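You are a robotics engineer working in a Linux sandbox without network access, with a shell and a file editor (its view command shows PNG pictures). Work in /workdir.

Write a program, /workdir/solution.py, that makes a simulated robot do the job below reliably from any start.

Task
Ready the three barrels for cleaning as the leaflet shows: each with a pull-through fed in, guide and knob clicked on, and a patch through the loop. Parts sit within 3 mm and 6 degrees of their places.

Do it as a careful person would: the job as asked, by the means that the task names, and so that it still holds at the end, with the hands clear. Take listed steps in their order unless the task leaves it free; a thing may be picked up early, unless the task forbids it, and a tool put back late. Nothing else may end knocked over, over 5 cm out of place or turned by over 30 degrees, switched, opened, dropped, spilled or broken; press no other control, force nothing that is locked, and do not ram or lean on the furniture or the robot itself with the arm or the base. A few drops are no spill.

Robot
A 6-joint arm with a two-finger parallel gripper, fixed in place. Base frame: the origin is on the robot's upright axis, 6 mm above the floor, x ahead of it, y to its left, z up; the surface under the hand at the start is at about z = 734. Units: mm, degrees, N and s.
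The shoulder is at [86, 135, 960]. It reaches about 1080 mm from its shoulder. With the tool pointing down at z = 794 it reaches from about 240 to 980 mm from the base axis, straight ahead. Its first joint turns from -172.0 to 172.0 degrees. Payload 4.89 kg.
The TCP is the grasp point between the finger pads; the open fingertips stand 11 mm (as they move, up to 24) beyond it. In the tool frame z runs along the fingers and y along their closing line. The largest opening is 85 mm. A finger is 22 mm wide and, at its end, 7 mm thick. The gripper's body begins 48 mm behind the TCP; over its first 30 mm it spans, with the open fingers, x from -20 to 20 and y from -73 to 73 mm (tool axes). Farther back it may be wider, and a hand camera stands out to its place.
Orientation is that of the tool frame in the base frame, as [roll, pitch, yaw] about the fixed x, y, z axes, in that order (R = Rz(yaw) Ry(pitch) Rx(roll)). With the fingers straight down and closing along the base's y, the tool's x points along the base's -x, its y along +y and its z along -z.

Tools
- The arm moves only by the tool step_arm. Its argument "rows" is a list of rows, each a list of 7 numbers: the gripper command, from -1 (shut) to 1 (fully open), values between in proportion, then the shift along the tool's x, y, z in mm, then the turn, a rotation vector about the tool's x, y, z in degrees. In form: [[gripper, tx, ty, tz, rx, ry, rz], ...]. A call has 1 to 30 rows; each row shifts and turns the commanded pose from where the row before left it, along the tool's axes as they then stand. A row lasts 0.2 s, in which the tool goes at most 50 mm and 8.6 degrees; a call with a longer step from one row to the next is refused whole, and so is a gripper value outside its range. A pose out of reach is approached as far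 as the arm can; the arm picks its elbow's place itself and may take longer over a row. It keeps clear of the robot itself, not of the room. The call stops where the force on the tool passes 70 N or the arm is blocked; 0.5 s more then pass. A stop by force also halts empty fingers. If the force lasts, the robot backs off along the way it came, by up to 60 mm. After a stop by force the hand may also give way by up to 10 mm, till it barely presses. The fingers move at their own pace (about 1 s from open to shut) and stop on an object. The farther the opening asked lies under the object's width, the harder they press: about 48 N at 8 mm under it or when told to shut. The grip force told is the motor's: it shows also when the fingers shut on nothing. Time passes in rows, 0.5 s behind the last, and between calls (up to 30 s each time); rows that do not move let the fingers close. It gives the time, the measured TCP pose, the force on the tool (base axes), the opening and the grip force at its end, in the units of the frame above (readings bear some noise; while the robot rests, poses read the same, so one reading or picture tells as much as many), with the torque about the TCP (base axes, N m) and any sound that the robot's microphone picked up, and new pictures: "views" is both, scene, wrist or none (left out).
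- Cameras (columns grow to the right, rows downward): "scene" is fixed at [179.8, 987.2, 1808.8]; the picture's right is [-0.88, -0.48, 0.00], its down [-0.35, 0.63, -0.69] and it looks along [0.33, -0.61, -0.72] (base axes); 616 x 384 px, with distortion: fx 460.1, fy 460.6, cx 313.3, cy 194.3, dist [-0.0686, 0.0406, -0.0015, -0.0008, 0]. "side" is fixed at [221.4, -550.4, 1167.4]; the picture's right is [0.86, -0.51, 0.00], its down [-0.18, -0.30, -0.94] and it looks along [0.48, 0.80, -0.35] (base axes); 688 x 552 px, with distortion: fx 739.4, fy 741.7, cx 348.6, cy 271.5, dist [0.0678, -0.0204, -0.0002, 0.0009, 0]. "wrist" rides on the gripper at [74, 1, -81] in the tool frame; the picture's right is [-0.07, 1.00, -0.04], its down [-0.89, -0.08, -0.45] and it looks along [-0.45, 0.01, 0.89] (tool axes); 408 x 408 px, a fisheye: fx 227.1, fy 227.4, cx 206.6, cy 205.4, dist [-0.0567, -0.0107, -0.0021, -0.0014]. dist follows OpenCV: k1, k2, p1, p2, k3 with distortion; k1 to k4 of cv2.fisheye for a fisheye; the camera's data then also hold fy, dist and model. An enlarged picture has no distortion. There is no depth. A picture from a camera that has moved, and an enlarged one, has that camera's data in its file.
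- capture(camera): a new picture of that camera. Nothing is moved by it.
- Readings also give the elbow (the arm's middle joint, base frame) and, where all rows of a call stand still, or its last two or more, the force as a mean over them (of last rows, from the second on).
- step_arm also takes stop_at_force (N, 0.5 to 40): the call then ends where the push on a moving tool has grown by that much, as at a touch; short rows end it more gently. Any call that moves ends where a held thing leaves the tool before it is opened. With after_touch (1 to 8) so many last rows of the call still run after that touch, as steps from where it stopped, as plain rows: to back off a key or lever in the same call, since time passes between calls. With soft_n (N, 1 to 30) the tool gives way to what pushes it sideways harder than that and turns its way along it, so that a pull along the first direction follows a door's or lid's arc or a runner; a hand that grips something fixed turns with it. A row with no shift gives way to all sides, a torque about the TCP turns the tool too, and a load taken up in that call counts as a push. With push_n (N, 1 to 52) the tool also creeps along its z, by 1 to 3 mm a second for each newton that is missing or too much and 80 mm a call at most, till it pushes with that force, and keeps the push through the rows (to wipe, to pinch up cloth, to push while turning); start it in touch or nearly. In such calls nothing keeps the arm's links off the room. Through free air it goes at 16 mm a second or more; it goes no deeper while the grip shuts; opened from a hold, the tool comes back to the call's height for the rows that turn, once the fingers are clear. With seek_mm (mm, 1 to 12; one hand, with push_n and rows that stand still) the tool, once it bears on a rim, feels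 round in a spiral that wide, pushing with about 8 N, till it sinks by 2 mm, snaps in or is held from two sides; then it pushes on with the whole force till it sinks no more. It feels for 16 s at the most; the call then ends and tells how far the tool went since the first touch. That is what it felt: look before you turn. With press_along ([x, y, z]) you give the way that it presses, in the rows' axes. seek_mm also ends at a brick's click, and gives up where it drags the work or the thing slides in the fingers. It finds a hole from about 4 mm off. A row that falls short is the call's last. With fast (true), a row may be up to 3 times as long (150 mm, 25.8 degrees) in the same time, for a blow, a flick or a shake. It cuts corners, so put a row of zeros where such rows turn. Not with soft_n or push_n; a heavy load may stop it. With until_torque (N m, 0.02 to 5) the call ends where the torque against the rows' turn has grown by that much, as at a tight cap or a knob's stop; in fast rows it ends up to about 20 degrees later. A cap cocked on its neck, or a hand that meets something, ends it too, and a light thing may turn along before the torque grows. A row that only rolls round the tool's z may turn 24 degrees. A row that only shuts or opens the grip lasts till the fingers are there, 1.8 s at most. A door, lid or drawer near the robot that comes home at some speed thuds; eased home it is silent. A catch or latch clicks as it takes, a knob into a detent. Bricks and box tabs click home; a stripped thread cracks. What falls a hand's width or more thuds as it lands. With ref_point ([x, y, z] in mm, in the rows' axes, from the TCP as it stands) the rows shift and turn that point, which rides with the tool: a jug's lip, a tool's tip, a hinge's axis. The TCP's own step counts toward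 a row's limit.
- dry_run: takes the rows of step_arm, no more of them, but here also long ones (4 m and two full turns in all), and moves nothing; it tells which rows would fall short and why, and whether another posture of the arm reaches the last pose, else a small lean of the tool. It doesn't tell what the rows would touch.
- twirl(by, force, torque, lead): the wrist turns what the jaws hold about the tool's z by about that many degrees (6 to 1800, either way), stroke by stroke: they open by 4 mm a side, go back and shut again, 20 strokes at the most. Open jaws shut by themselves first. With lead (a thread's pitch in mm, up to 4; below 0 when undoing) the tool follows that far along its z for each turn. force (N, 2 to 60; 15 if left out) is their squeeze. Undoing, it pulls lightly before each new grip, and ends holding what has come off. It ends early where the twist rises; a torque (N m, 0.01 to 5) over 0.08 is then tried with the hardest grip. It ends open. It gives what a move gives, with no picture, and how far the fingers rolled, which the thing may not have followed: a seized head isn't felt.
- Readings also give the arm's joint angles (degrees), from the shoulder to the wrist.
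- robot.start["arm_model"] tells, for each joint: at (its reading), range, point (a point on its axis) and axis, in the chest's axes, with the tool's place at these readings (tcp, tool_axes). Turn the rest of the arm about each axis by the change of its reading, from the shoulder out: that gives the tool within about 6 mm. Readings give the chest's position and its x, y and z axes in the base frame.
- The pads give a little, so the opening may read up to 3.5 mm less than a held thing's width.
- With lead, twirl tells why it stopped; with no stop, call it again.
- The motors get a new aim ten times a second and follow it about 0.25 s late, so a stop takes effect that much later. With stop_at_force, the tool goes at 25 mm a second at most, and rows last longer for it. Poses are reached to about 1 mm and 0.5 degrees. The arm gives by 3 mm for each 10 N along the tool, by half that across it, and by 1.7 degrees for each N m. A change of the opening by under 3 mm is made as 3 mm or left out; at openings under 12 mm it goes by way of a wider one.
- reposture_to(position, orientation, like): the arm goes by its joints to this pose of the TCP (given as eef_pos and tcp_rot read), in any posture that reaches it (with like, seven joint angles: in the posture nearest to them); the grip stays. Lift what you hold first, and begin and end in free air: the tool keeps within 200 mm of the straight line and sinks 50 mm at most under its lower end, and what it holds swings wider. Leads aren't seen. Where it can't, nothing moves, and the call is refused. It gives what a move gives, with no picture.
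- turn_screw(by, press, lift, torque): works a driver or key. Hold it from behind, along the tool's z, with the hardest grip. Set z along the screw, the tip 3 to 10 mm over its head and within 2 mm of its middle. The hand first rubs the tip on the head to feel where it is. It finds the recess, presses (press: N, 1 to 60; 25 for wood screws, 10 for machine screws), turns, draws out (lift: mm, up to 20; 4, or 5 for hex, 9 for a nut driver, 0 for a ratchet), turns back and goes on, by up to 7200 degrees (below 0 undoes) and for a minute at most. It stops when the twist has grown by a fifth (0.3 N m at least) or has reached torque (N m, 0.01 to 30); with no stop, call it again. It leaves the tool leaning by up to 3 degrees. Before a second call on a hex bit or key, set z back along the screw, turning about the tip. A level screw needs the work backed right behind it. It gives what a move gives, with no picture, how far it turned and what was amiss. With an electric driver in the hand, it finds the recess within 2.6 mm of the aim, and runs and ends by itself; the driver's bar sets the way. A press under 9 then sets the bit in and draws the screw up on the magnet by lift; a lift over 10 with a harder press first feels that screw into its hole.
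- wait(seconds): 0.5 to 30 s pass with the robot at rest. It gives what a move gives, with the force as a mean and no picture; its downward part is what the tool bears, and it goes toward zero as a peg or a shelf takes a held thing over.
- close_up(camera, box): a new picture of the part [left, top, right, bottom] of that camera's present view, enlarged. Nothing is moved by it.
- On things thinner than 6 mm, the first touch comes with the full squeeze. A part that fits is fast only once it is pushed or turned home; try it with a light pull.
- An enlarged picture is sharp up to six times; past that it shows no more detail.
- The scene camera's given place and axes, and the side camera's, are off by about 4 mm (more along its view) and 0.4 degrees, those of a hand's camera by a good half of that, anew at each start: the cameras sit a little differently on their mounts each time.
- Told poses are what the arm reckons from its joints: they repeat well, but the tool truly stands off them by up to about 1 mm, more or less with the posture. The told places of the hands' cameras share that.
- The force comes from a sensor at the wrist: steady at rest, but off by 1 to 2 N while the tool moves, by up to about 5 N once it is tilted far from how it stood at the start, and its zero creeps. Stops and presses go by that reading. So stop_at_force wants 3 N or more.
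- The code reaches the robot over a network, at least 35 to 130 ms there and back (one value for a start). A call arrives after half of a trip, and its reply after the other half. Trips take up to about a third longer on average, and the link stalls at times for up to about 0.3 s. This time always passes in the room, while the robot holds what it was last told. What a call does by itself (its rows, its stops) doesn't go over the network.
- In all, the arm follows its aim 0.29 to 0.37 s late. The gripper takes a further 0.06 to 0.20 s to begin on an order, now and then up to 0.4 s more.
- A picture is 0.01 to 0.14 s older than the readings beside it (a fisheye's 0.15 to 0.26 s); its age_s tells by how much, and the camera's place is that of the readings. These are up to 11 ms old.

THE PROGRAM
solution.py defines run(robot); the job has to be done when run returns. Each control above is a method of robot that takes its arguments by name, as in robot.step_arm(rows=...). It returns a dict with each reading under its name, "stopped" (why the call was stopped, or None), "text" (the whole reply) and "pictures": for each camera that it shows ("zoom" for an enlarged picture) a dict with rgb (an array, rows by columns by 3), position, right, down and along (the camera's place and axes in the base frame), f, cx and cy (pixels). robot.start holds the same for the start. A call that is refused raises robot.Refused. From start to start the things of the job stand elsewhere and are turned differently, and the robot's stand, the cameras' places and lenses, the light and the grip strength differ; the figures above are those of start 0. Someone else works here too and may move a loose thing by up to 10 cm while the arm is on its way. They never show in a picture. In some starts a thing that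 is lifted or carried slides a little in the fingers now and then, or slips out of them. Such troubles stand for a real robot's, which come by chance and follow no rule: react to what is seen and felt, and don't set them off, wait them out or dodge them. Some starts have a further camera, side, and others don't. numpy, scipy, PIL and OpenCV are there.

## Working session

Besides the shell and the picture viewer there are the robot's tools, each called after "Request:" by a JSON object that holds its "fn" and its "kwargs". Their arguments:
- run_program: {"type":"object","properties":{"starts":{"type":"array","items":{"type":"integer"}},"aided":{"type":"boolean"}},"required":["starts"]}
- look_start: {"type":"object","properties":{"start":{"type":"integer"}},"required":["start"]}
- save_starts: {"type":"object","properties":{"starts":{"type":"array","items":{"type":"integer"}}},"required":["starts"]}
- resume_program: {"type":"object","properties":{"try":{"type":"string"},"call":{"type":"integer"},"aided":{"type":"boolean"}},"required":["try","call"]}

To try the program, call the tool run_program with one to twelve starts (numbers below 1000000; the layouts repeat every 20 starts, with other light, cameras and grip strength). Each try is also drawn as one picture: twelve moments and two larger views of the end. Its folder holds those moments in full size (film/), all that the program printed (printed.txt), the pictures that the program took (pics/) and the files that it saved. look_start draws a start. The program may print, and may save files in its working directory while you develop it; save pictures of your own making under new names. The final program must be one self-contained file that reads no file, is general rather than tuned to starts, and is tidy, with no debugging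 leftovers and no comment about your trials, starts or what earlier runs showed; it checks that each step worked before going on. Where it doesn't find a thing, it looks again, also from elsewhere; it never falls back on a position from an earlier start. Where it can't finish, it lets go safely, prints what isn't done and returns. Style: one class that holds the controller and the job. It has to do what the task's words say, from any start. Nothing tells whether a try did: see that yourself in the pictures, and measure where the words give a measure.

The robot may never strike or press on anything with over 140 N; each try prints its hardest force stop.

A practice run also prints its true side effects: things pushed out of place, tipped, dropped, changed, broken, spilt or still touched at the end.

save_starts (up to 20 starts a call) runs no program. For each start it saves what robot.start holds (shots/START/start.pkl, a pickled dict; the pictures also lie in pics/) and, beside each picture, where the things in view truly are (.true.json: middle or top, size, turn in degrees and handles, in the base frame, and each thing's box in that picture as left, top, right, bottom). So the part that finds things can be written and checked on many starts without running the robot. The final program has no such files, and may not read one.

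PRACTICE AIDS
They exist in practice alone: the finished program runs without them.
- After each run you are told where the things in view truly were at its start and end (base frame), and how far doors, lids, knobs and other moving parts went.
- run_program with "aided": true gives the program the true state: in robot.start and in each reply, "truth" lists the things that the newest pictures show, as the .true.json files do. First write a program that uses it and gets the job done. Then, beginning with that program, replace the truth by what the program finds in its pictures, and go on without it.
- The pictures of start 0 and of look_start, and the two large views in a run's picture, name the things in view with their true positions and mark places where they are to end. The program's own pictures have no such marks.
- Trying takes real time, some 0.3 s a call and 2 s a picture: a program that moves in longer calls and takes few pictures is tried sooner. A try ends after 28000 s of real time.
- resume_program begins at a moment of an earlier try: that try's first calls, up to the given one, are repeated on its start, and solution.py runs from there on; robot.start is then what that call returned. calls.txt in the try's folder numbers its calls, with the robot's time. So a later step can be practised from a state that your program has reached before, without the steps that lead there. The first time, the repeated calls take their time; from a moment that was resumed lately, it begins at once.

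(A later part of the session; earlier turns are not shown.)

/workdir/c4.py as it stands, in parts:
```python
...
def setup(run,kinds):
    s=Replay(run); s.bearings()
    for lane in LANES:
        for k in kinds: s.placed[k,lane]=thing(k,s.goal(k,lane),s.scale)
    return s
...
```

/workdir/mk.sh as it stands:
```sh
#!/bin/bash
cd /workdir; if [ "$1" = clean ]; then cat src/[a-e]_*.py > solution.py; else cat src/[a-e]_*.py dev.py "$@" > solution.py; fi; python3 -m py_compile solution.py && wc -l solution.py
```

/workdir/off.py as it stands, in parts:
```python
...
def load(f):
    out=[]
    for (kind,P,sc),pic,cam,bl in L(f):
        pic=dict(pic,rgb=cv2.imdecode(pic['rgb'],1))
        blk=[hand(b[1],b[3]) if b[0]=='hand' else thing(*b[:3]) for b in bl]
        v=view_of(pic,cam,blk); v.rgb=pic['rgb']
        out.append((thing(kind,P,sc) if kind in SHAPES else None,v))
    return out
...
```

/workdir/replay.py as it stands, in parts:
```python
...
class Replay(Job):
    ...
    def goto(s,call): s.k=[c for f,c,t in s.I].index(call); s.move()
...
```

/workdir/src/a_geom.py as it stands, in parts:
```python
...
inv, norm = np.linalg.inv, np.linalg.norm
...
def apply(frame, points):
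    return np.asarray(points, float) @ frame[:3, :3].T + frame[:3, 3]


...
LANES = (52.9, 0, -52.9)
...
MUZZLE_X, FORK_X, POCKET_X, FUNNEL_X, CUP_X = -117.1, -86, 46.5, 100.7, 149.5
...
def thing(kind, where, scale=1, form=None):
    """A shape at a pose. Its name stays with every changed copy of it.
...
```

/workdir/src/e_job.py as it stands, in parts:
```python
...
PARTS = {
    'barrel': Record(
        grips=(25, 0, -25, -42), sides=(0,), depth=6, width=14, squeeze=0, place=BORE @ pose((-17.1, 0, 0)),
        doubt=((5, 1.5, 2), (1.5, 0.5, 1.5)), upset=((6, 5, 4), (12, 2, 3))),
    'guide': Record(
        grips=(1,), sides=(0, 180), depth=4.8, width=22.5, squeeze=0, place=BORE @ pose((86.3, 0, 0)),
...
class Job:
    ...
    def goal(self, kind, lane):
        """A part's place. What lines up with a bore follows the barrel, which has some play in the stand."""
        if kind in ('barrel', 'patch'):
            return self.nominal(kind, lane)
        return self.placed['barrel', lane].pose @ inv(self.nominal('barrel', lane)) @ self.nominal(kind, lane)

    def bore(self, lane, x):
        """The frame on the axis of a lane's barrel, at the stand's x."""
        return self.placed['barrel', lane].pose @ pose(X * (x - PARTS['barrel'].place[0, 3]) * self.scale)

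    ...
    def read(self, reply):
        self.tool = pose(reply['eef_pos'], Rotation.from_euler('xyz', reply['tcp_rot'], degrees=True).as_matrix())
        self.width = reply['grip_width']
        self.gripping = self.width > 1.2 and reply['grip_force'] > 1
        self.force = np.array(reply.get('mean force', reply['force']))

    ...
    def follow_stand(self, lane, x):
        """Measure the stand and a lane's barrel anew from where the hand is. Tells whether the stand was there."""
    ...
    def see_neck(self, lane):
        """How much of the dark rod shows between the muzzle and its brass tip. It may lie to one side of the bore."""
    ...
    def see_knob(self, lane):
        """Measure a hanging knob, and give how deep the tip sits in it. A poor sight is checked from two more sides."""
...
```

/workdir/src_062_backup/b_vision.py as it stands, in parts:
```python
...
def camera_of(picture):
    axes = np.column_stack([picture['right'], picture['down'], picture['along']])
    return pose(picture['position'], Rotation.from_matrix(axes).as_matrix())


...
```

```bash
cd /workdir && cat > c8.py <<'E'
from c4 import *
OLD={}
for f in sorted(glob.glob('src_062_backup/[a-e]_*.py')): exec(open(f).read(),OLD)
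def aim(f,P):
    d=json.load(open(f[:-4]+'.json')); l=apply(inv(camera_of(d)),P)
    return norm(l[:2]/l[2]-(203.5-np.array([d['cx'],d['cy']]))/d['f'])*l[2], 204/d['f']*l[2]
for run in sys.argv[1:]:
    s=setup(run,list(PARTS)[:4]); s.opening=55; o=[]
    cs=[c for f,c,t in s.I]
    s.inspect=lambda *a,**k: None
    for i,(f,c,t) in enumerate(s.I[:-3]):
        if t<400 or cs[i+1]!=c+1 or cs[i+2]!=c+2 or cs[i-1]==c-1: continue
        for lane in LANES:
            e,h=aim(s.I[i+1][0],apply(s.bore(lane,MUZZLE_X),(-14,0,-1)))
            if 0<=e<12 and 0<h<35:
                for k in list(PARTS)[:4]: s.placed[k,lane]=thing(k,s.goal(k,lane),s.scale)
                s.goto(c); s.follow_stand(lane,MUZZLE_X-10)
                a=OLD['Job'].see_neck(s,lane)
                try: da=OLD['Job'].see_knob(s,lane)
                except Mishap: da=-1; s.placed['knob',lane]=s.loose.pop()
                ma=s.placed['knob',lane].match
                s.goto(c+1); b=s.see_neck(lane)
                try: db=s.see_knob(lane)
                except Mishap: db=-1; s.placed['knob',lane]=s.loose.pop()
                o.append((c,lane,a,b,da,db,ma,s.placed['knob',lane].match))
    print(run); print(np.array(o))
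E
for r in runs/063_*; do echo ${r#runs/}; done | xargs -P2 -n3 python c8.py
```

```text
063_start160
[[500.    52.9   10.1   10.1   12.04  12.04   0.89   0.89]
 [517.    52.9   10.2   10.2   13.85  13.86   0.86   0.86]
 [573.     0.     9.3    9.2   11.91  11.91   0.92   0.92]
 [590.     0.     9.4    9.3   14.01  13.88   0.83   0.83]
 [639.   -52.9   10.1   10.2   12.    12.     0.89   0.89]
 [655.   -52.9    9.8    9.9   13.8   13.89   0.85   0.85]]
063_start165
[[448.    52.9   10.8   10.8   11.79  11.79   0.78   0.78]
 [463.    52.9    9.3    9.3   13.92  13.91   0.79   0.79]
 [520.     0.    11.3   11.3   11.9   11.9    0.74   0.75]
 [537.     0.     9.6    9.6   14.11  14.11   0.87   0.87]
 [579.   -52.9   10.9   10.9   12.08  12.08   0.76   0.76]
 [595.   -52.9    9.9    9.9   13.99  13.99   0.84   0.84]]
063_start167
[[457.    52.9    9.7    9.7   12.11  12.12   0.75   0.76]
 [474.    52.9    9.2    9.2   14.16  14.15   0.86   0.86]
 [522.     0.     9.7    9.7   12.09  12.08   0.77   0.77]
 [539.     0.     8.1    8.1   14.12  14.11   0.86   0.85]
 [604.   -52.9   11.4   11.4   11.8   11.8    0.77   0.77]
 [621.   -52.9    9.2    9.2   14.03  14.03   0.85   0.86]]
063_start157
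[[430.    52.9   11.1   11.1   11.64  11.64   0.89   0.89]
 [446.    52.9   11.1   11.2   14.03  14.02   0.86   0.85]
 [501.     0.    10.8   10.8   11.94  11.94   0.9    0.9 ]
 [517.     0.    10.9   10.9   14.07  14.08   0.85   0.85]
 [582.   -52.9   11.1   11.1   11.79  11.79   0.89   0.89]
 [598.   -52.9   10.1   10.1   13.9   13.9    0.83   0.82]]
063_start158
[[447.    52.9    9.7    9.7   11.75  11.73   0.76   0.76]
 [464.    52.9    8.3    8.3   13.97  13.97   0.87   0.87]
 [529.     0.     9.7    9.8   11.78  11.87   0.81   0.81]
 [547.     0.     8.7    8.7   14.1   14.1    0.85   0.85]
 [615.   -52.9    8.6    8.5   12.01  11.92   0.81   0.81]
 [635.   -52.9   10.7   10.7   11.91  11.92   0.84   0.83]
 [655.   -52.9    9.3    9.3   13.97  13.97   0.87   0.87]]
063_start159
[[472.    52.9   10.6   10.5   11.83  11.73   0.87   0.86]
 [490.    52.9    9.1    9.1   13.85  13.85   0.82   0.82]
 [536.     0.    10.5   10.5   11.41  11.41   0.88   0.88]
 [553.     0.     9.4    9.5   13.91  13.98   0.84   0.84]
 [610.   -52.9   10.2   10.2   10.73  10.73   0.79   0.79]
 [628.   -52.9    8.4    8.4   14.04  14.03   0.84   0.83]]
063_start182
[[498.    52.9   10.7   10.7   11.93  11.93   0.79   0.79]
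 [516.    52.9    8.7    8.7   13.59  13.56   0.72   0.73]
 [578.     0.    11.8   11.8   11.78  11.79   0.82   0.82]
 [596.     0.     9.     9.1   13.96  13.96   0.83   0.83]
 [654.   -52.9   11.1   11.1   11.96  11.96   0.75   0.75]
 [671.   -52.9    8.3    8.3   13.98  13.98   0.79   0.8 ]]
063_start184
[[441.    52.9   14.     8.6   17.94  12.08   0.8    0.8 ]
 [460.    52.9    9.2    9.2   13.97  14.15   0.71   0.69]
 [506.     0.     9.9    9.9   11.84  11.84   0.78   0.78]
 [523.     0.     8.7    8.7   14.08  14.06   0.83   0.84]
 [572.   -52.9   10.5   10.5   11.84  11.84   0.8    0.8 ]
 [589.   -52.9    8.6    8.6   14.04  14.04   0.84   0.84]]
063_start203
[[435.    52.9   10.1   10.1   11.55  11.55   0.8    0.8 ]
 [454.    52.9   10.    10.    14.12  14.11   0.86   0.85]
 [517.     0.    10.1   10.1   11.83  11.83   0.77   0.77]
 [536.     0.     9.5    9.5   13.93  13.93   0.87   0.87]
 [582.   -52.9    9.7    9.8   11.96  12.06   0.81   0.81]
 [600.   -52.9    9.4    9.4   13.96  13.97   0.86   0.86]]Traceback (most recent call last):
  File "/workdir/c8.py", line 21, in <module>
    ma=s.placed['knob',lane].match
       ^^^^^^^^^^^^^^^^^^^^^^^^^^^
AttributeError: 'types.SimpleNamespace' object has no attribute 'match'
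```

```bash
cd /workdir && sed -i "s/ma=s.placed\['knob',lane\].match/ma=getattr(s.placed['knob',lane],'match',0)/; s/,s.placed\['knob',lane\].match))/,getattr(s.placed['knob',lane],'match',0)))/" c8.py && python c8.py 063_start170 063_start171 063_start181; cat src/a_geom.py src/d_arm.py
```

```text
063_start170
[[491.    52.9    9.7    9.8   11.94  12.03   0.8    0.8 ]
 [509.    52.9   12.9    7.7   -1.    14.18   0.     0.85]]
063_start171
[[473.    52.9    9.1    9.1   10.85  10.84   0.82   0.82]
 [489.    52.9    8.7    8.7   13.94  13.93   0.83   0.83]
 [534.     0.     9.7    9.7   11.65  11.65   0.87   0.87]
 [550.     0.     9.2    9.2   13.91  13.91   0.81   0.82]
 [592.   -52.9    9.1    9.1   11.95  11.95   0.88   0.88]
 [610.   -52.9    8.8    8.8   14.02  14.02   0.8    0.8 ]]
063_start181
[[470.    52.9   10.1   10.1   11.86  11.86   0.68   0.69]
 [490.    52.9    9.6    9.6   14.57  14.57   0.88   0.87]
 [551.     0.    10.5   10.6   11.99  11.98   0.68   0.68]
 [568.     0.     9.1    9.1   14.08  14.08   0.8    0.8 ]
 [616.   -52.9   10.2   10.2   12.14  12.14   0.7    0.7 ]
 [635.   -52.9    8.6    8.6   14.02  14.01   0.81   0.81]]
"""Ready three barrels for cleaning: barrels, guides, pull-throughs, knobs, patches, in the leaflet's order.

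Poses are 4x4 matrices in the base frame (mm). Every part has its axis along its own x. Shapes are given at
their nominal size; the kit's true scale is measured on the stand. Things are found by colour and outline in the
wrist camera's pictures, and then placed exactly by fitting the edges of their shapes.
"""
from collections import Counter
from functools import cache
from itertools import cycle, product
from types import SimpleNamespace as Record

import cv2
import numpy as np
from scipy.spatial.transform import Rotation

X, Y, Z = np.eye(3)
inv, norm = np.linalg.inv, np.linalg.norm


# ---------------------------------------------------------------- poses

def pose(position=(0, 0, 0), axes=np.eye(3)):
    result = np.eye(4)
    result[:3, :3], result[:3, 3] = axes, position
    return result


def turn(vector):
    """The rotation matrix of a rotation vector in degrees."""
    return Rotation.from_rotvec(vector, degrees=True).as_matrix()


def turn_vector(axes):
    return Rotation.from_matrix(axes).as_rotvec(degrees=True)


def apply(frame, points):
    return np.asarray(points, float) @ frame[:3, :3].T + frame[:3, 3]


def shifted(frame, by):
    return pose(frame[:3, 3] + by, frame[:3, :3])


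def swung(frame, vector, pivot):
    """The frame, turned about a point."""
    rotation = turn(vector)
    return pose(pivot + rotation @ (frame[:3, 3] - pivot), rotation @ frame[:3, :3])


def unit(v):
    return v / np.maximum(norm(v, axis=-1, keepdims=True), 1e-9)


def heading(degrees):
    return turn(Z * degrees)[:, 0]


def heading_of(v):
    return np.degrees(np.arctan2(v[1], v[0]))


def angle(a, b):
    return np.degrees(np.arctan2(norm(np.cross(a, b)), np.dot(a, b)))


def axes_along(x, up=Z):
    """Axes with the given x, whose z is as near to up as it can be."""
    x = unit(np.asarray(x, float))
    y = np.cross(up, x)
    y = unit(y if norm(y) > 1e-3 else np.cross(X, x))
    return np.column_stack([x, y, np.cross(x, y)])


# ---------------------------------------------------------------- shapes

def box(low, high, frame=np.eye(4)):
    low, high = np.minimum(low, high), np.maximum(low, high)
    return Record(frame=frame @ pose((low + high) / 2), half=(high - low) / 2, outer=None)


def turned(outer, inner=None, frame=np.eye(4)):
    """A solid of revolution about x, from (x, radius) points of its outside and of its hole."""
    return Record(frame=frame, outer=np.array(outer, float), inner=None if inner is None else np.array(inner, float))


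def wire(a, b, radius):
    a, b = np.array(a, float), np.array(b, float)
    return turned([(0, radius), (norm(b - a), radius)], frame=pose(a, axes_along(b - a)))


def distance_to(solids, points):
    """About how far the points are outside the solids; below zero inside."""
    nearest = np.full(points.shape[:-1], np.inf)
    for solid in solids:
        local = (points - solid.frame[:3, 3]) @ solid.frame[:3, :3]
        if solid.outer is None:
            gap = (np.abs(local) - solid.half).max(-1)
        else:
            x, radius = local[..., 0], np.hypot(local[..., 1], local[..., 2])
            ends = np.maximum(solid.outer[0, 0] - x, x - solid.outer[-1, 0])
            gap = np.maximum(radius - np.interp(x, *solid.outer.T), ends)
            if solid.inner is not None:
                gap = np.maximum(gap, np.interp(x, *solid.inner.T, left=-99, right=-99) - radius)
        nearest = np.minimum(nearest, gap)
    return nearest


def edges_of(solid, spacing):
    """Rows of point, tangent and signed radius. A radius marks the outline of a cylinder about that point."""
    def spread(low, high, least=3, most=24):
        count = int(np.clip((high - low) / spacing, least, most))
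        return low + (np.arange(count) + 0.5) * (high - low) / count

    rows = []
    if solid.outer is None:
        for k, along in enumerate((X, Y, Z)):
            for signs in ((0, 1, 1), (0, 1, -1), (0, -1, 1), (0, -1, -1)):
                corner = solid.half * np.roll(signs, k)
                rows += [[*(corner + t * along), *along, 0] for t in spread(-solid.half[k], solid.half[k])]
    else:
        for (x0, r0), (x1, r1) in zip(solid.outer, solid.outer[1:]):
            if r0 == r1:
                rows += [[x, 0, 0, *X, r] for x in spread(x0, x1) for r in (r0, -r0)]
        for x, r in [*solid.outer, *([] if solid.inner is None else solid.inner)]:
            if r > 1.5:
                for a in spread(0, 2 * np.pi * r, 16, 48) / r:
                    rows.append([x, r * np.cos(a), r * np.sin(a), 0, -np.sin(a), np.cos(a), 0])
    rows = np.array(rows)
    return np.column_stack([apply(solid.frame, rows[:, :3]), rows[:, 3:6] @ solid.frame[:3, :3].T, rows[:, 6]])


def shape(solids, spacing=1.5):
    edges = np.vstack([edges_of(solid, spacing) for solid in solids])
    return Record(solids=solids, edges=edges, low=edges[:, :3].min(0) - 1, high=edges[:, :3].max(0) + 1)


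LANES = (52.9, 0, -52.9)
PLATE_TOP = 12
MUZZLE_X, FORK_X, POCKET_X, FUNNEL_X, CUP_X = -117.1, -86, 46.5, 100.7, 149.5
TIP_X, NECK_X, CRIMP_X, LOOP_X, END_X = -138, -118, 118, 138, 173.2
KNOB_HALF, KNOB_DEPTH = 16.5, 14
UPRIGHT = axes_along(Z)
LOOP = [(138, 0.8), (150, 7.2), (160, 9.6), (168, 7.6), (172.4, 2.6)]
LOOP = [(x, y, 0) for x, y in LOOP] + [(x, -y, 0) for x, y in LOOP[::-1]]
POCKETS = [box((POCKET_X - 20.1, y - 14, PLATE_TOP), (POCKET_X + 20.1, y + 14, 36.1)) for y in LANES]
FORKS = [box((FORK_X - 7.2, y - 12.8, PLATE_TOP), (FORK_X + 7.2, y + 12.8, 48.9)) for y in LANES]
CUPS = [turned([(PLATE_TOP, 9.1), (32.7, 9.1)], [(30.6, 5.4), (32.7, 7.4)], pose((CUP_X, y, 0), UPRIGHT))
        for y in LANES]
FERRULE, CRIMP = turned([(-138, 1), (-137, 2), (-118, 2)]), turned([(118, 2.25), (138, 2.25)])
LEAFLET_SLOPE = 60
PANEL_LINES = [wire((x, 12.5, 0.8), (x, 274.5, 0.8), 0.8) for x in np.linspace(-201, 201, 5)]
PANEL_LINES += [wire((-201, y, 0.8), (201, y, 0.8), 0.8) for y in (12.5, 143.5)]
SHAPES = {
    'leaflet': shape([box((-210, 5.5, -3), (210, 302.5, 0)), *PANEL_LINES], 12),
    'stand': shape([box((-173, -73, 0), (173, 73, PLATE_TOP)), *POCKETS, *FORKS, *CUPS], 3),
    'barrel': shape([turned([(-100, 7), (100, 7)]), box((47.3, -10.2, -20), (79.9, 10.2, 10.1))]),
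    'guide': shape([turned([(-14.4, 11.25), (14.4, 11.25)],
                           [(-14.4, 8.75), (-12.85, 7.2), (-3.4, 7.2), (-3.3, 3), (14.4, 9.4)])]),
    'pull-through': shape([FERRULE, wire(-118 * X, -94 * X, 1.5), wire(-94 * X, 118 * X, 1.5), CRIMP,
                           *[wire(a, b, 0.8) for a, b in zip(LOOP, LOOP[1:])]]),
    'knob': shape([turned([(-16.3, 8.1), (-13.25, 11.2), (16.3, 11.2)], [(13.15, 2.2), (16.3, 5.4)])]),
    'patch': shape([turned([(-25.8, 4.47), (25.8, 4.47)])]),
}


def thing(kind, where, scale=1, form=None):
    """A shape at a pose. Its name stays with every changed copy of it.

    A loose part also bears the line of sight on which it was found, whether that sighting was a sure one, its rank in
    the order of picking, and the spots at which the fingertips have failed to get it.
    """
    return Record(name=object(), kind=kind, shape=form or SHAPES[kind], pose=where, scale=scale,
                  sight=Z, sure=True, rank=0, bad_spots=())


def changed(record, **fields):
    return Record(**{**vars(record), **fields})


def cropped(part, keep):
    """The part with only those of its edges that are marked."""
    return changed(part, shape=changed(part.shape, edges=part.shape.edges[keep]))


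def frame_of(part):
    return part.pose @ np.diag([part.scale] * 3 + [1])


def clearance(things, points, limit=30):
    """How far each point is from the nearest of the things, up to the limit."""
    nearest = np.full(points.shape[:-1], float(limit))
    for other in things:
        local = apply(inv(frame_of(other)), points)
        near = ((local > other.shape.low - limit) & (local < other.shape.high + limit)).all(-1)
        if near.any():
            nearest[near] = np.minimum(nearest[near], distance_to(other.shape.solids, local[near]) * other.scale)
    return nearest


def fingertip(opening):
    """How far the fingertips stand beyond the TCP; the fingers swing on links."""
    return -32.95 + np.sqrt(57.15 ** 2 - (opening / 2 - 4.9) ** 2)


@cache
def hand_shape(opening):
    """The camera and the two fingers with their links."""
    tip, half = fingertip(opening), opening / 2
    solids = [box((58, -25, -122), (108, 25, -78))]
    for s in (1, -1):
        solids += [box((-11, s * half, tip - 37.5), (11, s * (half + 7.5), tip)),
                   box((-8, s * (half + 7), tip - 45), (8, s * (half + 15), tip - 5)),
                   box((-18, s * half, -78), (18, s * (half + 16), tip - 39)),
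                   box((-14, s * half, -100), (14, s * (half * 0.2 + 65), tip - 47))]
    return shape(solids, 4)


def hand(tool, opening):
    return thing('hand', tool, form=hand_shape(round(opening)))


def fingertips(tool, opening):
    return apply(tool, [(0, s * (opening / 2 + 4), fingertip(opening)) for s in (1, -1)])


def pads(tool, opening):
    """The bright sides of the finger pads, as a mark by which the camera sees where the tool is."""
    tip, half = fingertip(opening), opening / 2
    sides = [box((10.99, s * (half + 1.55), tip - 35.8), (11, s * (half + 6.7), tip - 2)) for s in (1, -1)]
    return thing('pads', tool, form=shape(sides, 2))


# ---------------------------------------------------------------- the arm and its grasps

SHOULDER = np.array([60, 0, 960])
DOWN = np.diag([1.0, -1, -1])


def arm_state(tool):
    """How far the arm is stretched at that tool pose, and the angles of its first and last joint."""
    wrist = tool[:3, 3] - 242 * tool[:3, 2] - SHOULDER
    swivel = heading_of(wrist) - np.degrees(np.arcsin(134 / max(norm(wrist[:2]), 134)))
    bend = unit(np.cross(heading(swivel + 90), tool[:3, 2]))
    forearm = wrist + 100 * bend
    roll = np.degrees(np.arctan2(np.cross(bend, tool[:3, 0]) @ tool[:3, 2], bend @ tool[:3, 0]))
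    return Record(stretch=np.hypot(forearm @ heading(swivel), forearm[2]), swivel=swivel, roll=roll)


def reachable(tool):
    state = arm_state(tool)
    return 250 < state.stretch < 803 and abs(state.roll) < 167


def within_reach(tool, pivot):
    """The pose, leant towards the robot and twisted about the pivot as little as it takes to reach it."""
    across = unit(np.cross(pivot - SHOULDER, Z))
    for lean in range(0, 50, 3):
        for twist in (0, 16, -16):
            candidate = swung(swung(tool, Z * twist, pivot), across * lean, pivot)
            if reachable(candidate):
                return candidate
    raise Mishap('a place is out of reach')


def workable(tool):
    """Whether the arm reaches the pose, and can come and go there."""
    return all(reachable(shifted(tool, by)) for by in (0 * Z, 70 * Z, 20 * tool[:3, 0], -20 * tool[:3, 0]))


def about_axis(axis, tool):
    """A tool pose given in the frame axis, rolled about that frame's x as little as it takes to reach it."""
    for degrees in sorted(range(-44, 45, 4), key=abs):
        if workable(rolled(axis, degrees) @ tool):
            return rolled(axis, degrees) @ tool
    raise Mishap('a place on the stand is out of reach')


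def lean_and_yaw(tool):
    lean = unit(np.cross(tool[:3, 2], Z)) * angle(-Z, tool[:3, 2])
    return lean, heading_of(turn(-lean) @ tool[:3, 0])


def path(start, goal, step):
    """Poses along the straight way to the goal, turning the way round that the wrist allows."""
    (lean, yaw), (end_lean, end_yaw) = lean_and_yaw(start), lean_and_yaw(goal)
    before, after = arm_state(start), arm_state(goal)
    by_joints = after.swivel - after.roll - before.swivel + before.roll
    sweep = by_joints + (end_yaw - yaw - by_joints + 180) % 360 - 180
    way = goal[:3, 3] - start[:3, 3]
    count = int(max(norm(way) / step, (abs(sweep) + norm(end_lean - lean)) / 8)) + 1
    return [pose(start[:3, 3] + t * way, turn(lean + t * (end_lean - lean)) @ turn(Z * (yaw + t * sweep)) @ DOWN)
            for t in np.arange(1, count + 1) / count]


def rolled(frame, degrees):
    return frame @ pose(axes=turn(X * degrees))


def roll_of(frame):
    return np.degrees(np.arctan2(frame[2, 1], frame[2, 2]))


def tilt_of(tools):
    return np.degrees(np.arccos(np.clip(-tools[..., 2, 2], -1, 1)))


def points_of(part):
    return apply(frame_of(part), part.shape.edges[:, :3])


def centred(in_hand, grip):
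    """A part's pose in the tool's frame once the pads have closed on the point grip of its axis."""
    axis, point = in_hand[:3, 0], apply(in_hand, X * grip)
    return shifted(swung(in_hand, np.degrees(np.cross(axis, unit(axis * (1, 0, 1)))), point), -Y * point[1])


ROLLS = np.array([rolled(np.eye(4), degrees) for degrees in range(0, 360, 4)])
PITCHES = (0, 10, -10, 20, -20, 35, -35, 45, -45, 55, -55, 80, -80, 90, -90)
```

```bash
cd /workdir && ./mk.sh
```

```text
1818 solution.py
```

Request:
{"fn": "run_program", "kwargs": {"starts": [158,170], "aided": true}}

```text
start 158: the program ran to its end; ended at 1281 s after 855 calls; force stops 0; side effects: none; picture: runs/065_start158/film.png
truly, at the start (base frame, mm): cleaning stand middle [784.0, 48.0, 764.0], turned -98.0 degrees; pistol barrel middle [750.0, 395.0, 763.0], turned -88.0 degrees; pull-through middle [604.0, 51.0, 764.0], turned -10.0 degrees; rolled patch middle [567.0, -161.0, 774.0], turned -125.0 degrees; pistol barrel middle [798.0, 397.0, 763.0], turned -88.0 degrees; pull-through middle [631.0, 47.0, 764.0], turned 170.0 degrees; rolled patch middle [586.0, -215.0, 774.0], turned -137.0 degrees; pistol barrel middle [846.0, 399.0, 763.0], turned -88.0 degrees; pull-through middle [658.0, 42.0, 764.0], turned 170.0 degrees; rolled patch middle [564.0, -236.0, 774.0], turned 104.0 degrees; bore guide middle [677.0, 429.0, 759.0], turned 168.0 degrees; pull knob middle [767.0, -229.0, 761.0], turned -96.0 degrees; bore guide middle [666.0, 376.0, 759.0], turned 168.0 degrees; pull knob middle [824.0, -229.0, 761.0], turned -96.0 degrees; bore guide middle [654.0, 323.0, 759.0], turned 168.0 degrees; pull knob middle [881.0, -230.0, 761.0], turned -96.0 degrees
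truly, at the end (base frame, mm): cleaning stand middle [786.0, 60.0, 764.0], turned -97.0 degrees; pistol barrel middle [836.0, 70.0, 779.0], turned -98.0 degrees; pull-through middle [833.0, 47.0, 782.0], turned -7.0 degrees; rolled patch middle [816.0, -81.0, 784.0], turned -117.0 degrees; pistol barrel middle [788.0, 75.0, 779.0], turned -97.0 degrees; pull-through middle [785.0, 53.0, 782.0], turned 172.0 degrees; rolled patch middle [720.0, -69.0, 784.0], turned -139.0 degrees; pistol barrel middle [740.0, 82.0, 779.0], turned -97.0 degrees; pull-through middle [737.0, 59.0, 782.0], turned 172.0 degrees; rolled patch middle [769.0, -75.0, 784.0], turned 98.0 degrees; bore guide middle [728.0, -10.0, 784.0], turned -8.0 degrees; pull knob middle [852.0, 189.0, 782.0], turned 15.0 degrees; bore guide middle [776.0, -18.0, 784.0], turned 173.0 degrees; pull knob middle [803.0, 195.0, 782.0], turned 74.0 degrees; bore guide middle [824.0, -23.0, 784.0], turned -38.0 degrees; pull knob middle [755.0, 201.0, 782.0], turned 122.0 degrees
277 the pull-through does not go into the bore
calls 855 pics 321 real 918 cpu 96

start 170: the program ran to its end; ended at 1120 s after 793 calls; force stops 0; side effects: none; picture: runs/065_start170/film.png
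truly, at the start (base frame, mm): cleaning stand middle [834.0, 283.0, 766.0], turned -78.0 degrees; pistol barrel middle [732.0, 543.0, 765.0], turned -71.0 degrees; pull-through middle [661.0, 241.0, 765.0], turned -163.0 degrees; rolled patch middle [701.0, -14.0, 775.0], turned 15.0 degrees; pistol barrel middle [778.0, 560.0, 765.0], turned -71.0 degrees; pull-through middle [689.0, 250.0, 765.0], turned 17.0 degrees; rolled patch middle [721.0, -51.0, 775.0], turned 141.0 degrees; pistol barrel middle [824.0, 576.0, 765.0], turned -71.0 degrees; pull-through middle [716.0, 258.0, 765.0], turned 17.0 degrees; rolled patch middle [722.0, -84.0, 775.0], turned 119.0 degrees; bore guide middle [874.0, 22.0, 762.0], turned -97.0 degrees; pull knob middle [650.0, 651.0, 762.0], turned -19.0 degrees; bore guide middle [927.0, 16.0, 762.0], turned -97.0 degrees; pull knob middle [631.0, 594.0, 762.0], turned -19.0 degrees; bore guide middle [980.0, 10.0, 762.0], turned -97.0 degrees; pull knob middle [612.0, 537.0, 762.0], turned -19.0 degrees
truly, at the end (base frame, mm): cleaning stand middle [834.0, 284.0, 766.0], turned -78.0 degrees; pistol barrel middle [878.0, 310.0, 781.0], turned -78.0 degrees; pull-through middle [883.0, 287.0, 784.0], turned -168.0 degrees; rolled patch middle [910.0, 162.0, 786.0], turned 15.0 degrees; pistol barrel middle [830.0, 299.0, 781.0], turned -78.0 degrees; pull-through middle [835.0, 276.0, 784.0], turned 13.0 degrees; rolled patch middle [863.0, 151.0, 786.0], turned 138.0 degrees; pistol barrel middle [783.0, 288.0, 781.0], turned -78.0 degrees; pull-through middle [788.0, 265.0, 784.0], turned 13.0 degrees; rolled patch middle [815.0, 141.0, 786.0], turned 116.0 degrees; bore guide middle [898.0, 218.0, 786.0], turned -19.0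 degrees; pull knob middle [758.0, 406.0, 784.0], turned 178.0 degrees; bore guide middle [850.0, 207.0, 786.0], turned -123.0 degrees; pull knob middle [804.0, 417.0, 784.0], turned 161.0 degrees; bore guide middle [803.0, 197.0, 786.0], turned 4.0 degrees; pull knob middle [851.0, 427.0, 784.0], turned 92.0 degrees
calls 793 pics 296 real 670 cpu 88
```

```bash
cd /workdir && for r in 158 170; do echo == $r; grep -E "MISHAP|REVIEW|END|ASIDE|knob depth|=====" runs/065_start$r/log.txt | cut -c1-150; done; grep " lane " runs/065_start158/log.txt | awk '{print}' | cut -c1-140 | sed -n 1,45p
```

```text
== 158
 29   41 ===== barrel 52.9
 66  102 ===== barrel 0
101  144 ===== barrel -52.9
139  189 ===== guide 52.9
170  239 ===== guide 0
213  307 ===== guide -52.9
245  358 ===== pull-through 52.9
277  398 MISHAP the pull-through does not go into the bore
285  412 ===== pull-through 52.9
342  493 ===== pull-through 0
398  578 ===== pull-through -52.9
458  667 ===== knob 52.9
492  725  knob depth 11.3 0.77 [-1.3 -0.  -0.2] [-0.  -4.5  1. ]
511  753  knob depth 11.1 0.83 [-4.6  0.3 -0.4] [-0.  -5.   0.5]
530  781  knob depth 14.2 0.89 [-1.3  0.7  0.6] [ 0.  -1.3 -0.7]
548  808 ASIDE 52.9 0.03 m 0.81 bore 0.20 tilt 0 err [-0.9  0.  -1.7] d110_aside
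552  816 ===== knob 0
590  880  knob depth 12.0 0.81 [-1.6 -0.2 -0.2] [-0.  -4.3  1.1]
608  905  knob depth 14.0 0.87 [1.2 0.1 0.3] [0.  0.2 0.1]
633  941 ASIDE 0 -0.03 m 0.79 bore -0.24 tilt 1 err [-0.6 -0.1 -1.8] d126_aside
637  950 ===== knob -52.9
675 1012  knob depth 11.7 0.83 [-1.7 -0.2 -0.5] [-0.  -4.5  0.9]
693 1037  knob depth 14.0 0.86 [ 0.8 -0.4  0.5] [-0.   0.   0.3]
699 1046 ASIDE -52.9 -0.59 m 0.75 bore -0.43 tilt 0 err [-0.3  0.2 -1.7] d140_aside
703 1055 ===== patch 52.9
709 1066 ASIDE 52.9 -0.14 m 0.81 bore 0.15 tilt 1 err [-0.8 -0.1 -1.4] d145_aside
739 1108 ===== patch 0
756 1132 ASIDE 0 -0.66 m 0.78 bore -0.06 tilt 0 err [-0.6 -0.5 -1.7] d157_aside
793 1185 ===== patch -52.9
799 1195 ASIDE -52.9 -0.60 m 0.77 bore -0.48 tilt 0 err [-0.3  0.  -1.8] d169_aside
842 1253 REVIEW 15 -> 15
847 1265 END 52.9 [-0.7  0.3  0.2]
851 1273 END 0 [ 0.1 -0.7  0.2]
855 1280 END -52.9 [ 0.1 -1.   0.2]
== 170
 29   39 ===== barrel 52.9
 68  100 ===== barrel 0
107  146 ===== barrel -52.9
144  188 ===== guide 52.9
177  240 ===== guide 0
206  288 ===== guide -52.9
239  339 ===== pull-through 52.9
298  419 ===== pull-through 0
353  496 ===== pull-through -52.9
410  575 ===== knob 52.9
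442  628  knob depth 12.0 0.81 [-1.4  1.1 -0.5] [-0.  -4.5 -0.1]
461  653  knob depth 14.1 0.85 [ 1.   1.5 -0. ] [-0.   0.4 -0.5]
467  662 ASIDE 52.9 1.63 m 0.80 bore 1.01 tilt 4 err [ 0.1  0.1 -2. ] d097_aside
478  676 ASIDE 52.9 -0.38 m 0.82 bore 0.22 tilt 4 err [ 0.2  0.8 -1.9] d099_aside
482  684 ===== knob 0
518  734  knob depth 11.7 0.80 [-2.5  0.3 -0.1] [-0.  -4.2 -0.7]
534  756  knob depth 14.2 0.88 [1.9 0.3 0.6] [-0.  -0.5 -0.2]
551  780 ASIDE 0 1.27 m 0.83 bore 0.63 tilt 1 err [-0.5  0.5 -1.8] d113_aside
560  792 ASIDE 0 -0.43 m 0.81 bore 0.22 tilt 1 err [-0.3  0.2 -1.7] d115_aside
564  800 ===== knob -52.9
600  852  knob depth 11.3 0.92 [-2.1  0.2  0.1] [ 0.  -4.6 -0.5]
618  875  knob depth 14.0 0.85 [2.6 0.1 0.6] [-0. -0.  0.]
635  900 ASIDE -52.9 1.25 m 0.83 bore 0.85 tilt 1 err [-0.5 -0.2 -2.1] d129_aside
646  913 ASIDE -52.9 -0.85 m 0.80 bore 0.08 tilt 1 err [-0.5  0.3 -1.9] d131_aside
650  921 ===== patch 52.9
656  932 ASIDE 52.9 -0.47 m 0.83 bore 0.22 tilt 4 err [ 0.2  0.5 -1.9] d136_aside
689  976 ===== patch 0
695  983 ASIDE 0 -0.45 m 0.85 bore 0.23 tilt 0 err [-0.   0.2 -2.1] d147_aside
726 1025 ===== patch -52.9
732 1032 ASIDE -52.9 -0.87 m 0.79 bore 0.09 tilt 1 err [-0.6  0.2 -2.2] d158_aside
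743 1046 ASIDE -52.9 0.32 m 0.83 bore 0.08 tilt 1 err [-0.2  0.5 -2.1] d160_aside
780 1093 REVIEW 15 -> 15
785 1105 END 52.9 [ 0.9 -0.3  0.6]
789 1112 END 0 [ 1.5 -0.5 -0. ]
793 1120 END -52.9 [2.1 0.5 0.4]
 49   83  lane True 0.81 0.55 0.46 [0.  0.3 0. ] [ 0.  0. -0.] d004_lane
 84  124  lane True 0.78 0.55 0.56 [-0.1 -0.2  0. ] [ 0.  0. -0.] d011_lane
120  168  lane True 0.74 0.50 0.36 [0. 0. 0.] [0. 0. 0.] d018_lane
154  214  lane True 0.78 0.36 0.45 0.82 [-0.  0.  0.] [0.  0.  0.1] barrel [-0.1 -0.1] d025_lane
185  264  lane True 0.76 0.76 0.35 0.78 [-1.2 -0.5  0. ] [0.  0.  0.1] barrel [ 0.1 -0.1] d031_lane
197  282  lane True 0.76 0.76 0.36 0.79 [-2.5  0.1  0. ] [ 0.  0. -0.] barrel [ 0.3 -0.2] d034_lane
229  333  lane True 0.76 0.76 0.38 0.73 [-1.5 -0.1  0. ] [ 0.   0.  -0.1] barrel [-0.   0.2] d040_lane
268  387  lane True 0.74 0.74 0.27 0.75 [-0.9  1.   0. ] [ 0.  0. -0.] barrel [0.  0.3] d046_lane
307  440  lane True 0.74 0.74 0.22 0.80 [-5.2 -0.7  0. ] [0.  0.  0.8] barrel [-0.5  0.2] d051_lane
316  452  lane True 0.70 0.70 0.70 0.72 [-0.4 -0.2  0. ] [0. 0. 0.] barrel [-0.4  0.2] d054_lane
321  459  lane True 0.81 0.24 0.36 0.82 [0.1 0.2 0. ] [ 0.  0. -0.] barrel [-0.3  0.2] d055_lane
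326  468  lane True 0.72 0.41 0.72 0.00 [ 0.8 -0.1  0. ] [0. 0. 0.] barrel [-0.3  0.2] d056_lane
328  471  lane True 0.74 0.74 0.74 0.00 [-0.2  0.2  0. ] [ 0.  0. -0.] barrel [-0.3  0.2] d057_lane
331  475  lane True 0.71 0.72 0.70 0.00 [-0.3 -0.3  0. ] [0. 0. 0.] barrel [-0.3  0.2] d058_lane
333  478  lane True 0.65 0.65 0.65 0.70 [-0.5 -0.1  0. ] [0.  0.  0.2] barrel [0.3 0.3] d059_lane
335  481  lane True 0.65 0.65 0.65 0.68 [0.1 0.2 0. ] [ 0.   0.  -0.2] barrel [-0.1  0.4] d060_lane
337  483  lane True 0.68 0.68 0.68 0.71 [-0.3  0.1  0. ] [ 0.  0. -0.] barrel [-0.2  0.4] d061_lane
341  493  lane True 0.76 0.32 0.41 0.69 [ 0.4 -0.1  0. ] [0.  0.  0.1] barrel [0.  0.1] d062_lane
366  528  lane True 0.72 0.72 0.72 0.70 [ 0.2 -0.   0. ] [ 0.  0. -0.] barrel [ 0.3 -0.3] d066_lane
373  538  lane True 0.72 0.72 0.28 0.75 [-1.  -0.3  0. ] [0. 0. 0.] barrel [-0.5 -0.2] d069_lane
378  545  lane True 0.77 0.34 0.44 0.88 [0.7 0.3 0. ] [ 0.  0. -0.] barrel [-0.3 -0.1] d070_lane
383  554  lane True 0.68 0.37 0.68 0.00 [ 0.4 -0.2  0. ] [ 0.  0. -0.] barrel [-0.3 -0.1] d071_lane
385  557  lane True 0.75 0.75 0.73 0.00 [-0.2 -0.1  0. ] [ 0.  0. -0.] barrel [-0.3 -0.1] d072_lane
387  560  lane True 0.66 0.67 0.65 0.00 [-0.1  0.2  0. ] [ 0.   0.  -0.1] barrel [-0.3 -0.1] d073_lane
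389  563  lane True 0.66 0.66 0.66 0.73 [-0.1 -0.3  0. ] [0. 0. 0.] barrel [ 0.  -0.2] d074_lane
391  566  lane True 0.63 0.64 0.63 0.78 [-0.   0.1  0. ] [ 0.  0. -0.] barrel [-0.4 -0.2] d075_lane
393  568  lane True 0.69 0.69 0.69 0.70 [-0.1  0.3  0. ] [0. 0. 0.] barrel [-0.4 -0.1] d076_lane
397  578  lane True 0.72 0.48 0.49 0.00 [ 0.1 -0.3  0. ] [ 0.  0. -0.] barrel [-0.4 -0.1] d077_lane
422  613  lane True 0.70 0.69 0.34 0.71 [-0.  -0.3  0. ] [0.  0.  0.1] barrel [0.3 0.1] d081_lane
431  626  lane True 0.69 0.69 0.42 0.76 [-0.5  0.1  0. ] [0. 0. 0.] barrel [-0.3 -0.4] d084_lane
436  632  lane True 0.73 0.33 0.39 0.79 [0.4 0.  0. ] [ 0.   0.  -0.1] barrel [-0.4 -0.5] d085_lane
443  643  lane True 0.72 0.72 0.72 0.00 [ 0.5 -0.2  0. ] [0. 0. 0.] barrel [-0.4 -0.5] d086_lane
445  646  lane True 0.72 0.72 0.71 0.00 [-0.2 -0.1  0. ] [0. 0. 0.] barrel [-0.4 -0.5] d087_lane
447  649  lane True 0.68 0.68 0.68 0.00 [-0.1  0.4  0. ] [ 0.   0.  -0.1] barrel [-0.4 -0.5] d088_lane
449  652  lane True 0.65 0.66 0.65 0.71 [-0.5  0.1  0. ] [ 0.  0. -0.] barrel [ 0.1 -0.5] d089_lane
451  655  lane True 0.65 0.63 0.65 0.75 [ 0.5 -0.4  0. ] [0.  0.  0.2] barrel [-0.5 -0.4] d090_lane
453  657  lane True 0.65 0.65 0.65 0.79 [-0.4  0.1  0. ] [ 0.  0. -0.] barrel [-0.5 -0.5] d091_lane
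457  667  lane True 0.71 0.36 0.44 0.00 [0.4 0.  0. ] [ 0.  0. -0.] barrel [-0.5 -0.5] d092_lane
475  700  lane True 0.78 0.27 0.46 0.78 [-0.6  1.4  0. ] [ 0.  0. -0.] barrel [-0.2  0. ] d096_lane
490  725  lane True 0.72 0.35 0.34 0.79 [-0.1 -0.4  0. ] [ 0.   0.  -0.1] barrel [-0.1  0.3] d100_lane
494  730  lane True 0.68 0.33 0.64 0.65 [ 0.7 -0.4  0. ] [0.  0.  0.1] barrel [0. 0.] d101_lane
509  753  lane True 0.71 0.71 0.37 0.73 [-1.   0.4  0. ] [0.  0.  0.1] barrel [0.1 0.2] d104_lane
528  781  lane True 0.72 0.36 0.72 0.65 [0.6 0.  0. ] [0.  0.  0.1] barrel [0.  0.2] d105_lane
532  786  lane True 0.71 0.33 0.37 0.67 [ 0.3 -0.7  0. ] [ 0.   0.  -0.2] barrel [0.  0.2] d106_lane
547  808  lane True 0.77 0.26 0.43 0.76 [-0.7  0.4  0. ] [ 0.  0. -0.] barrel [-0.1  0.2] d109_lane
```

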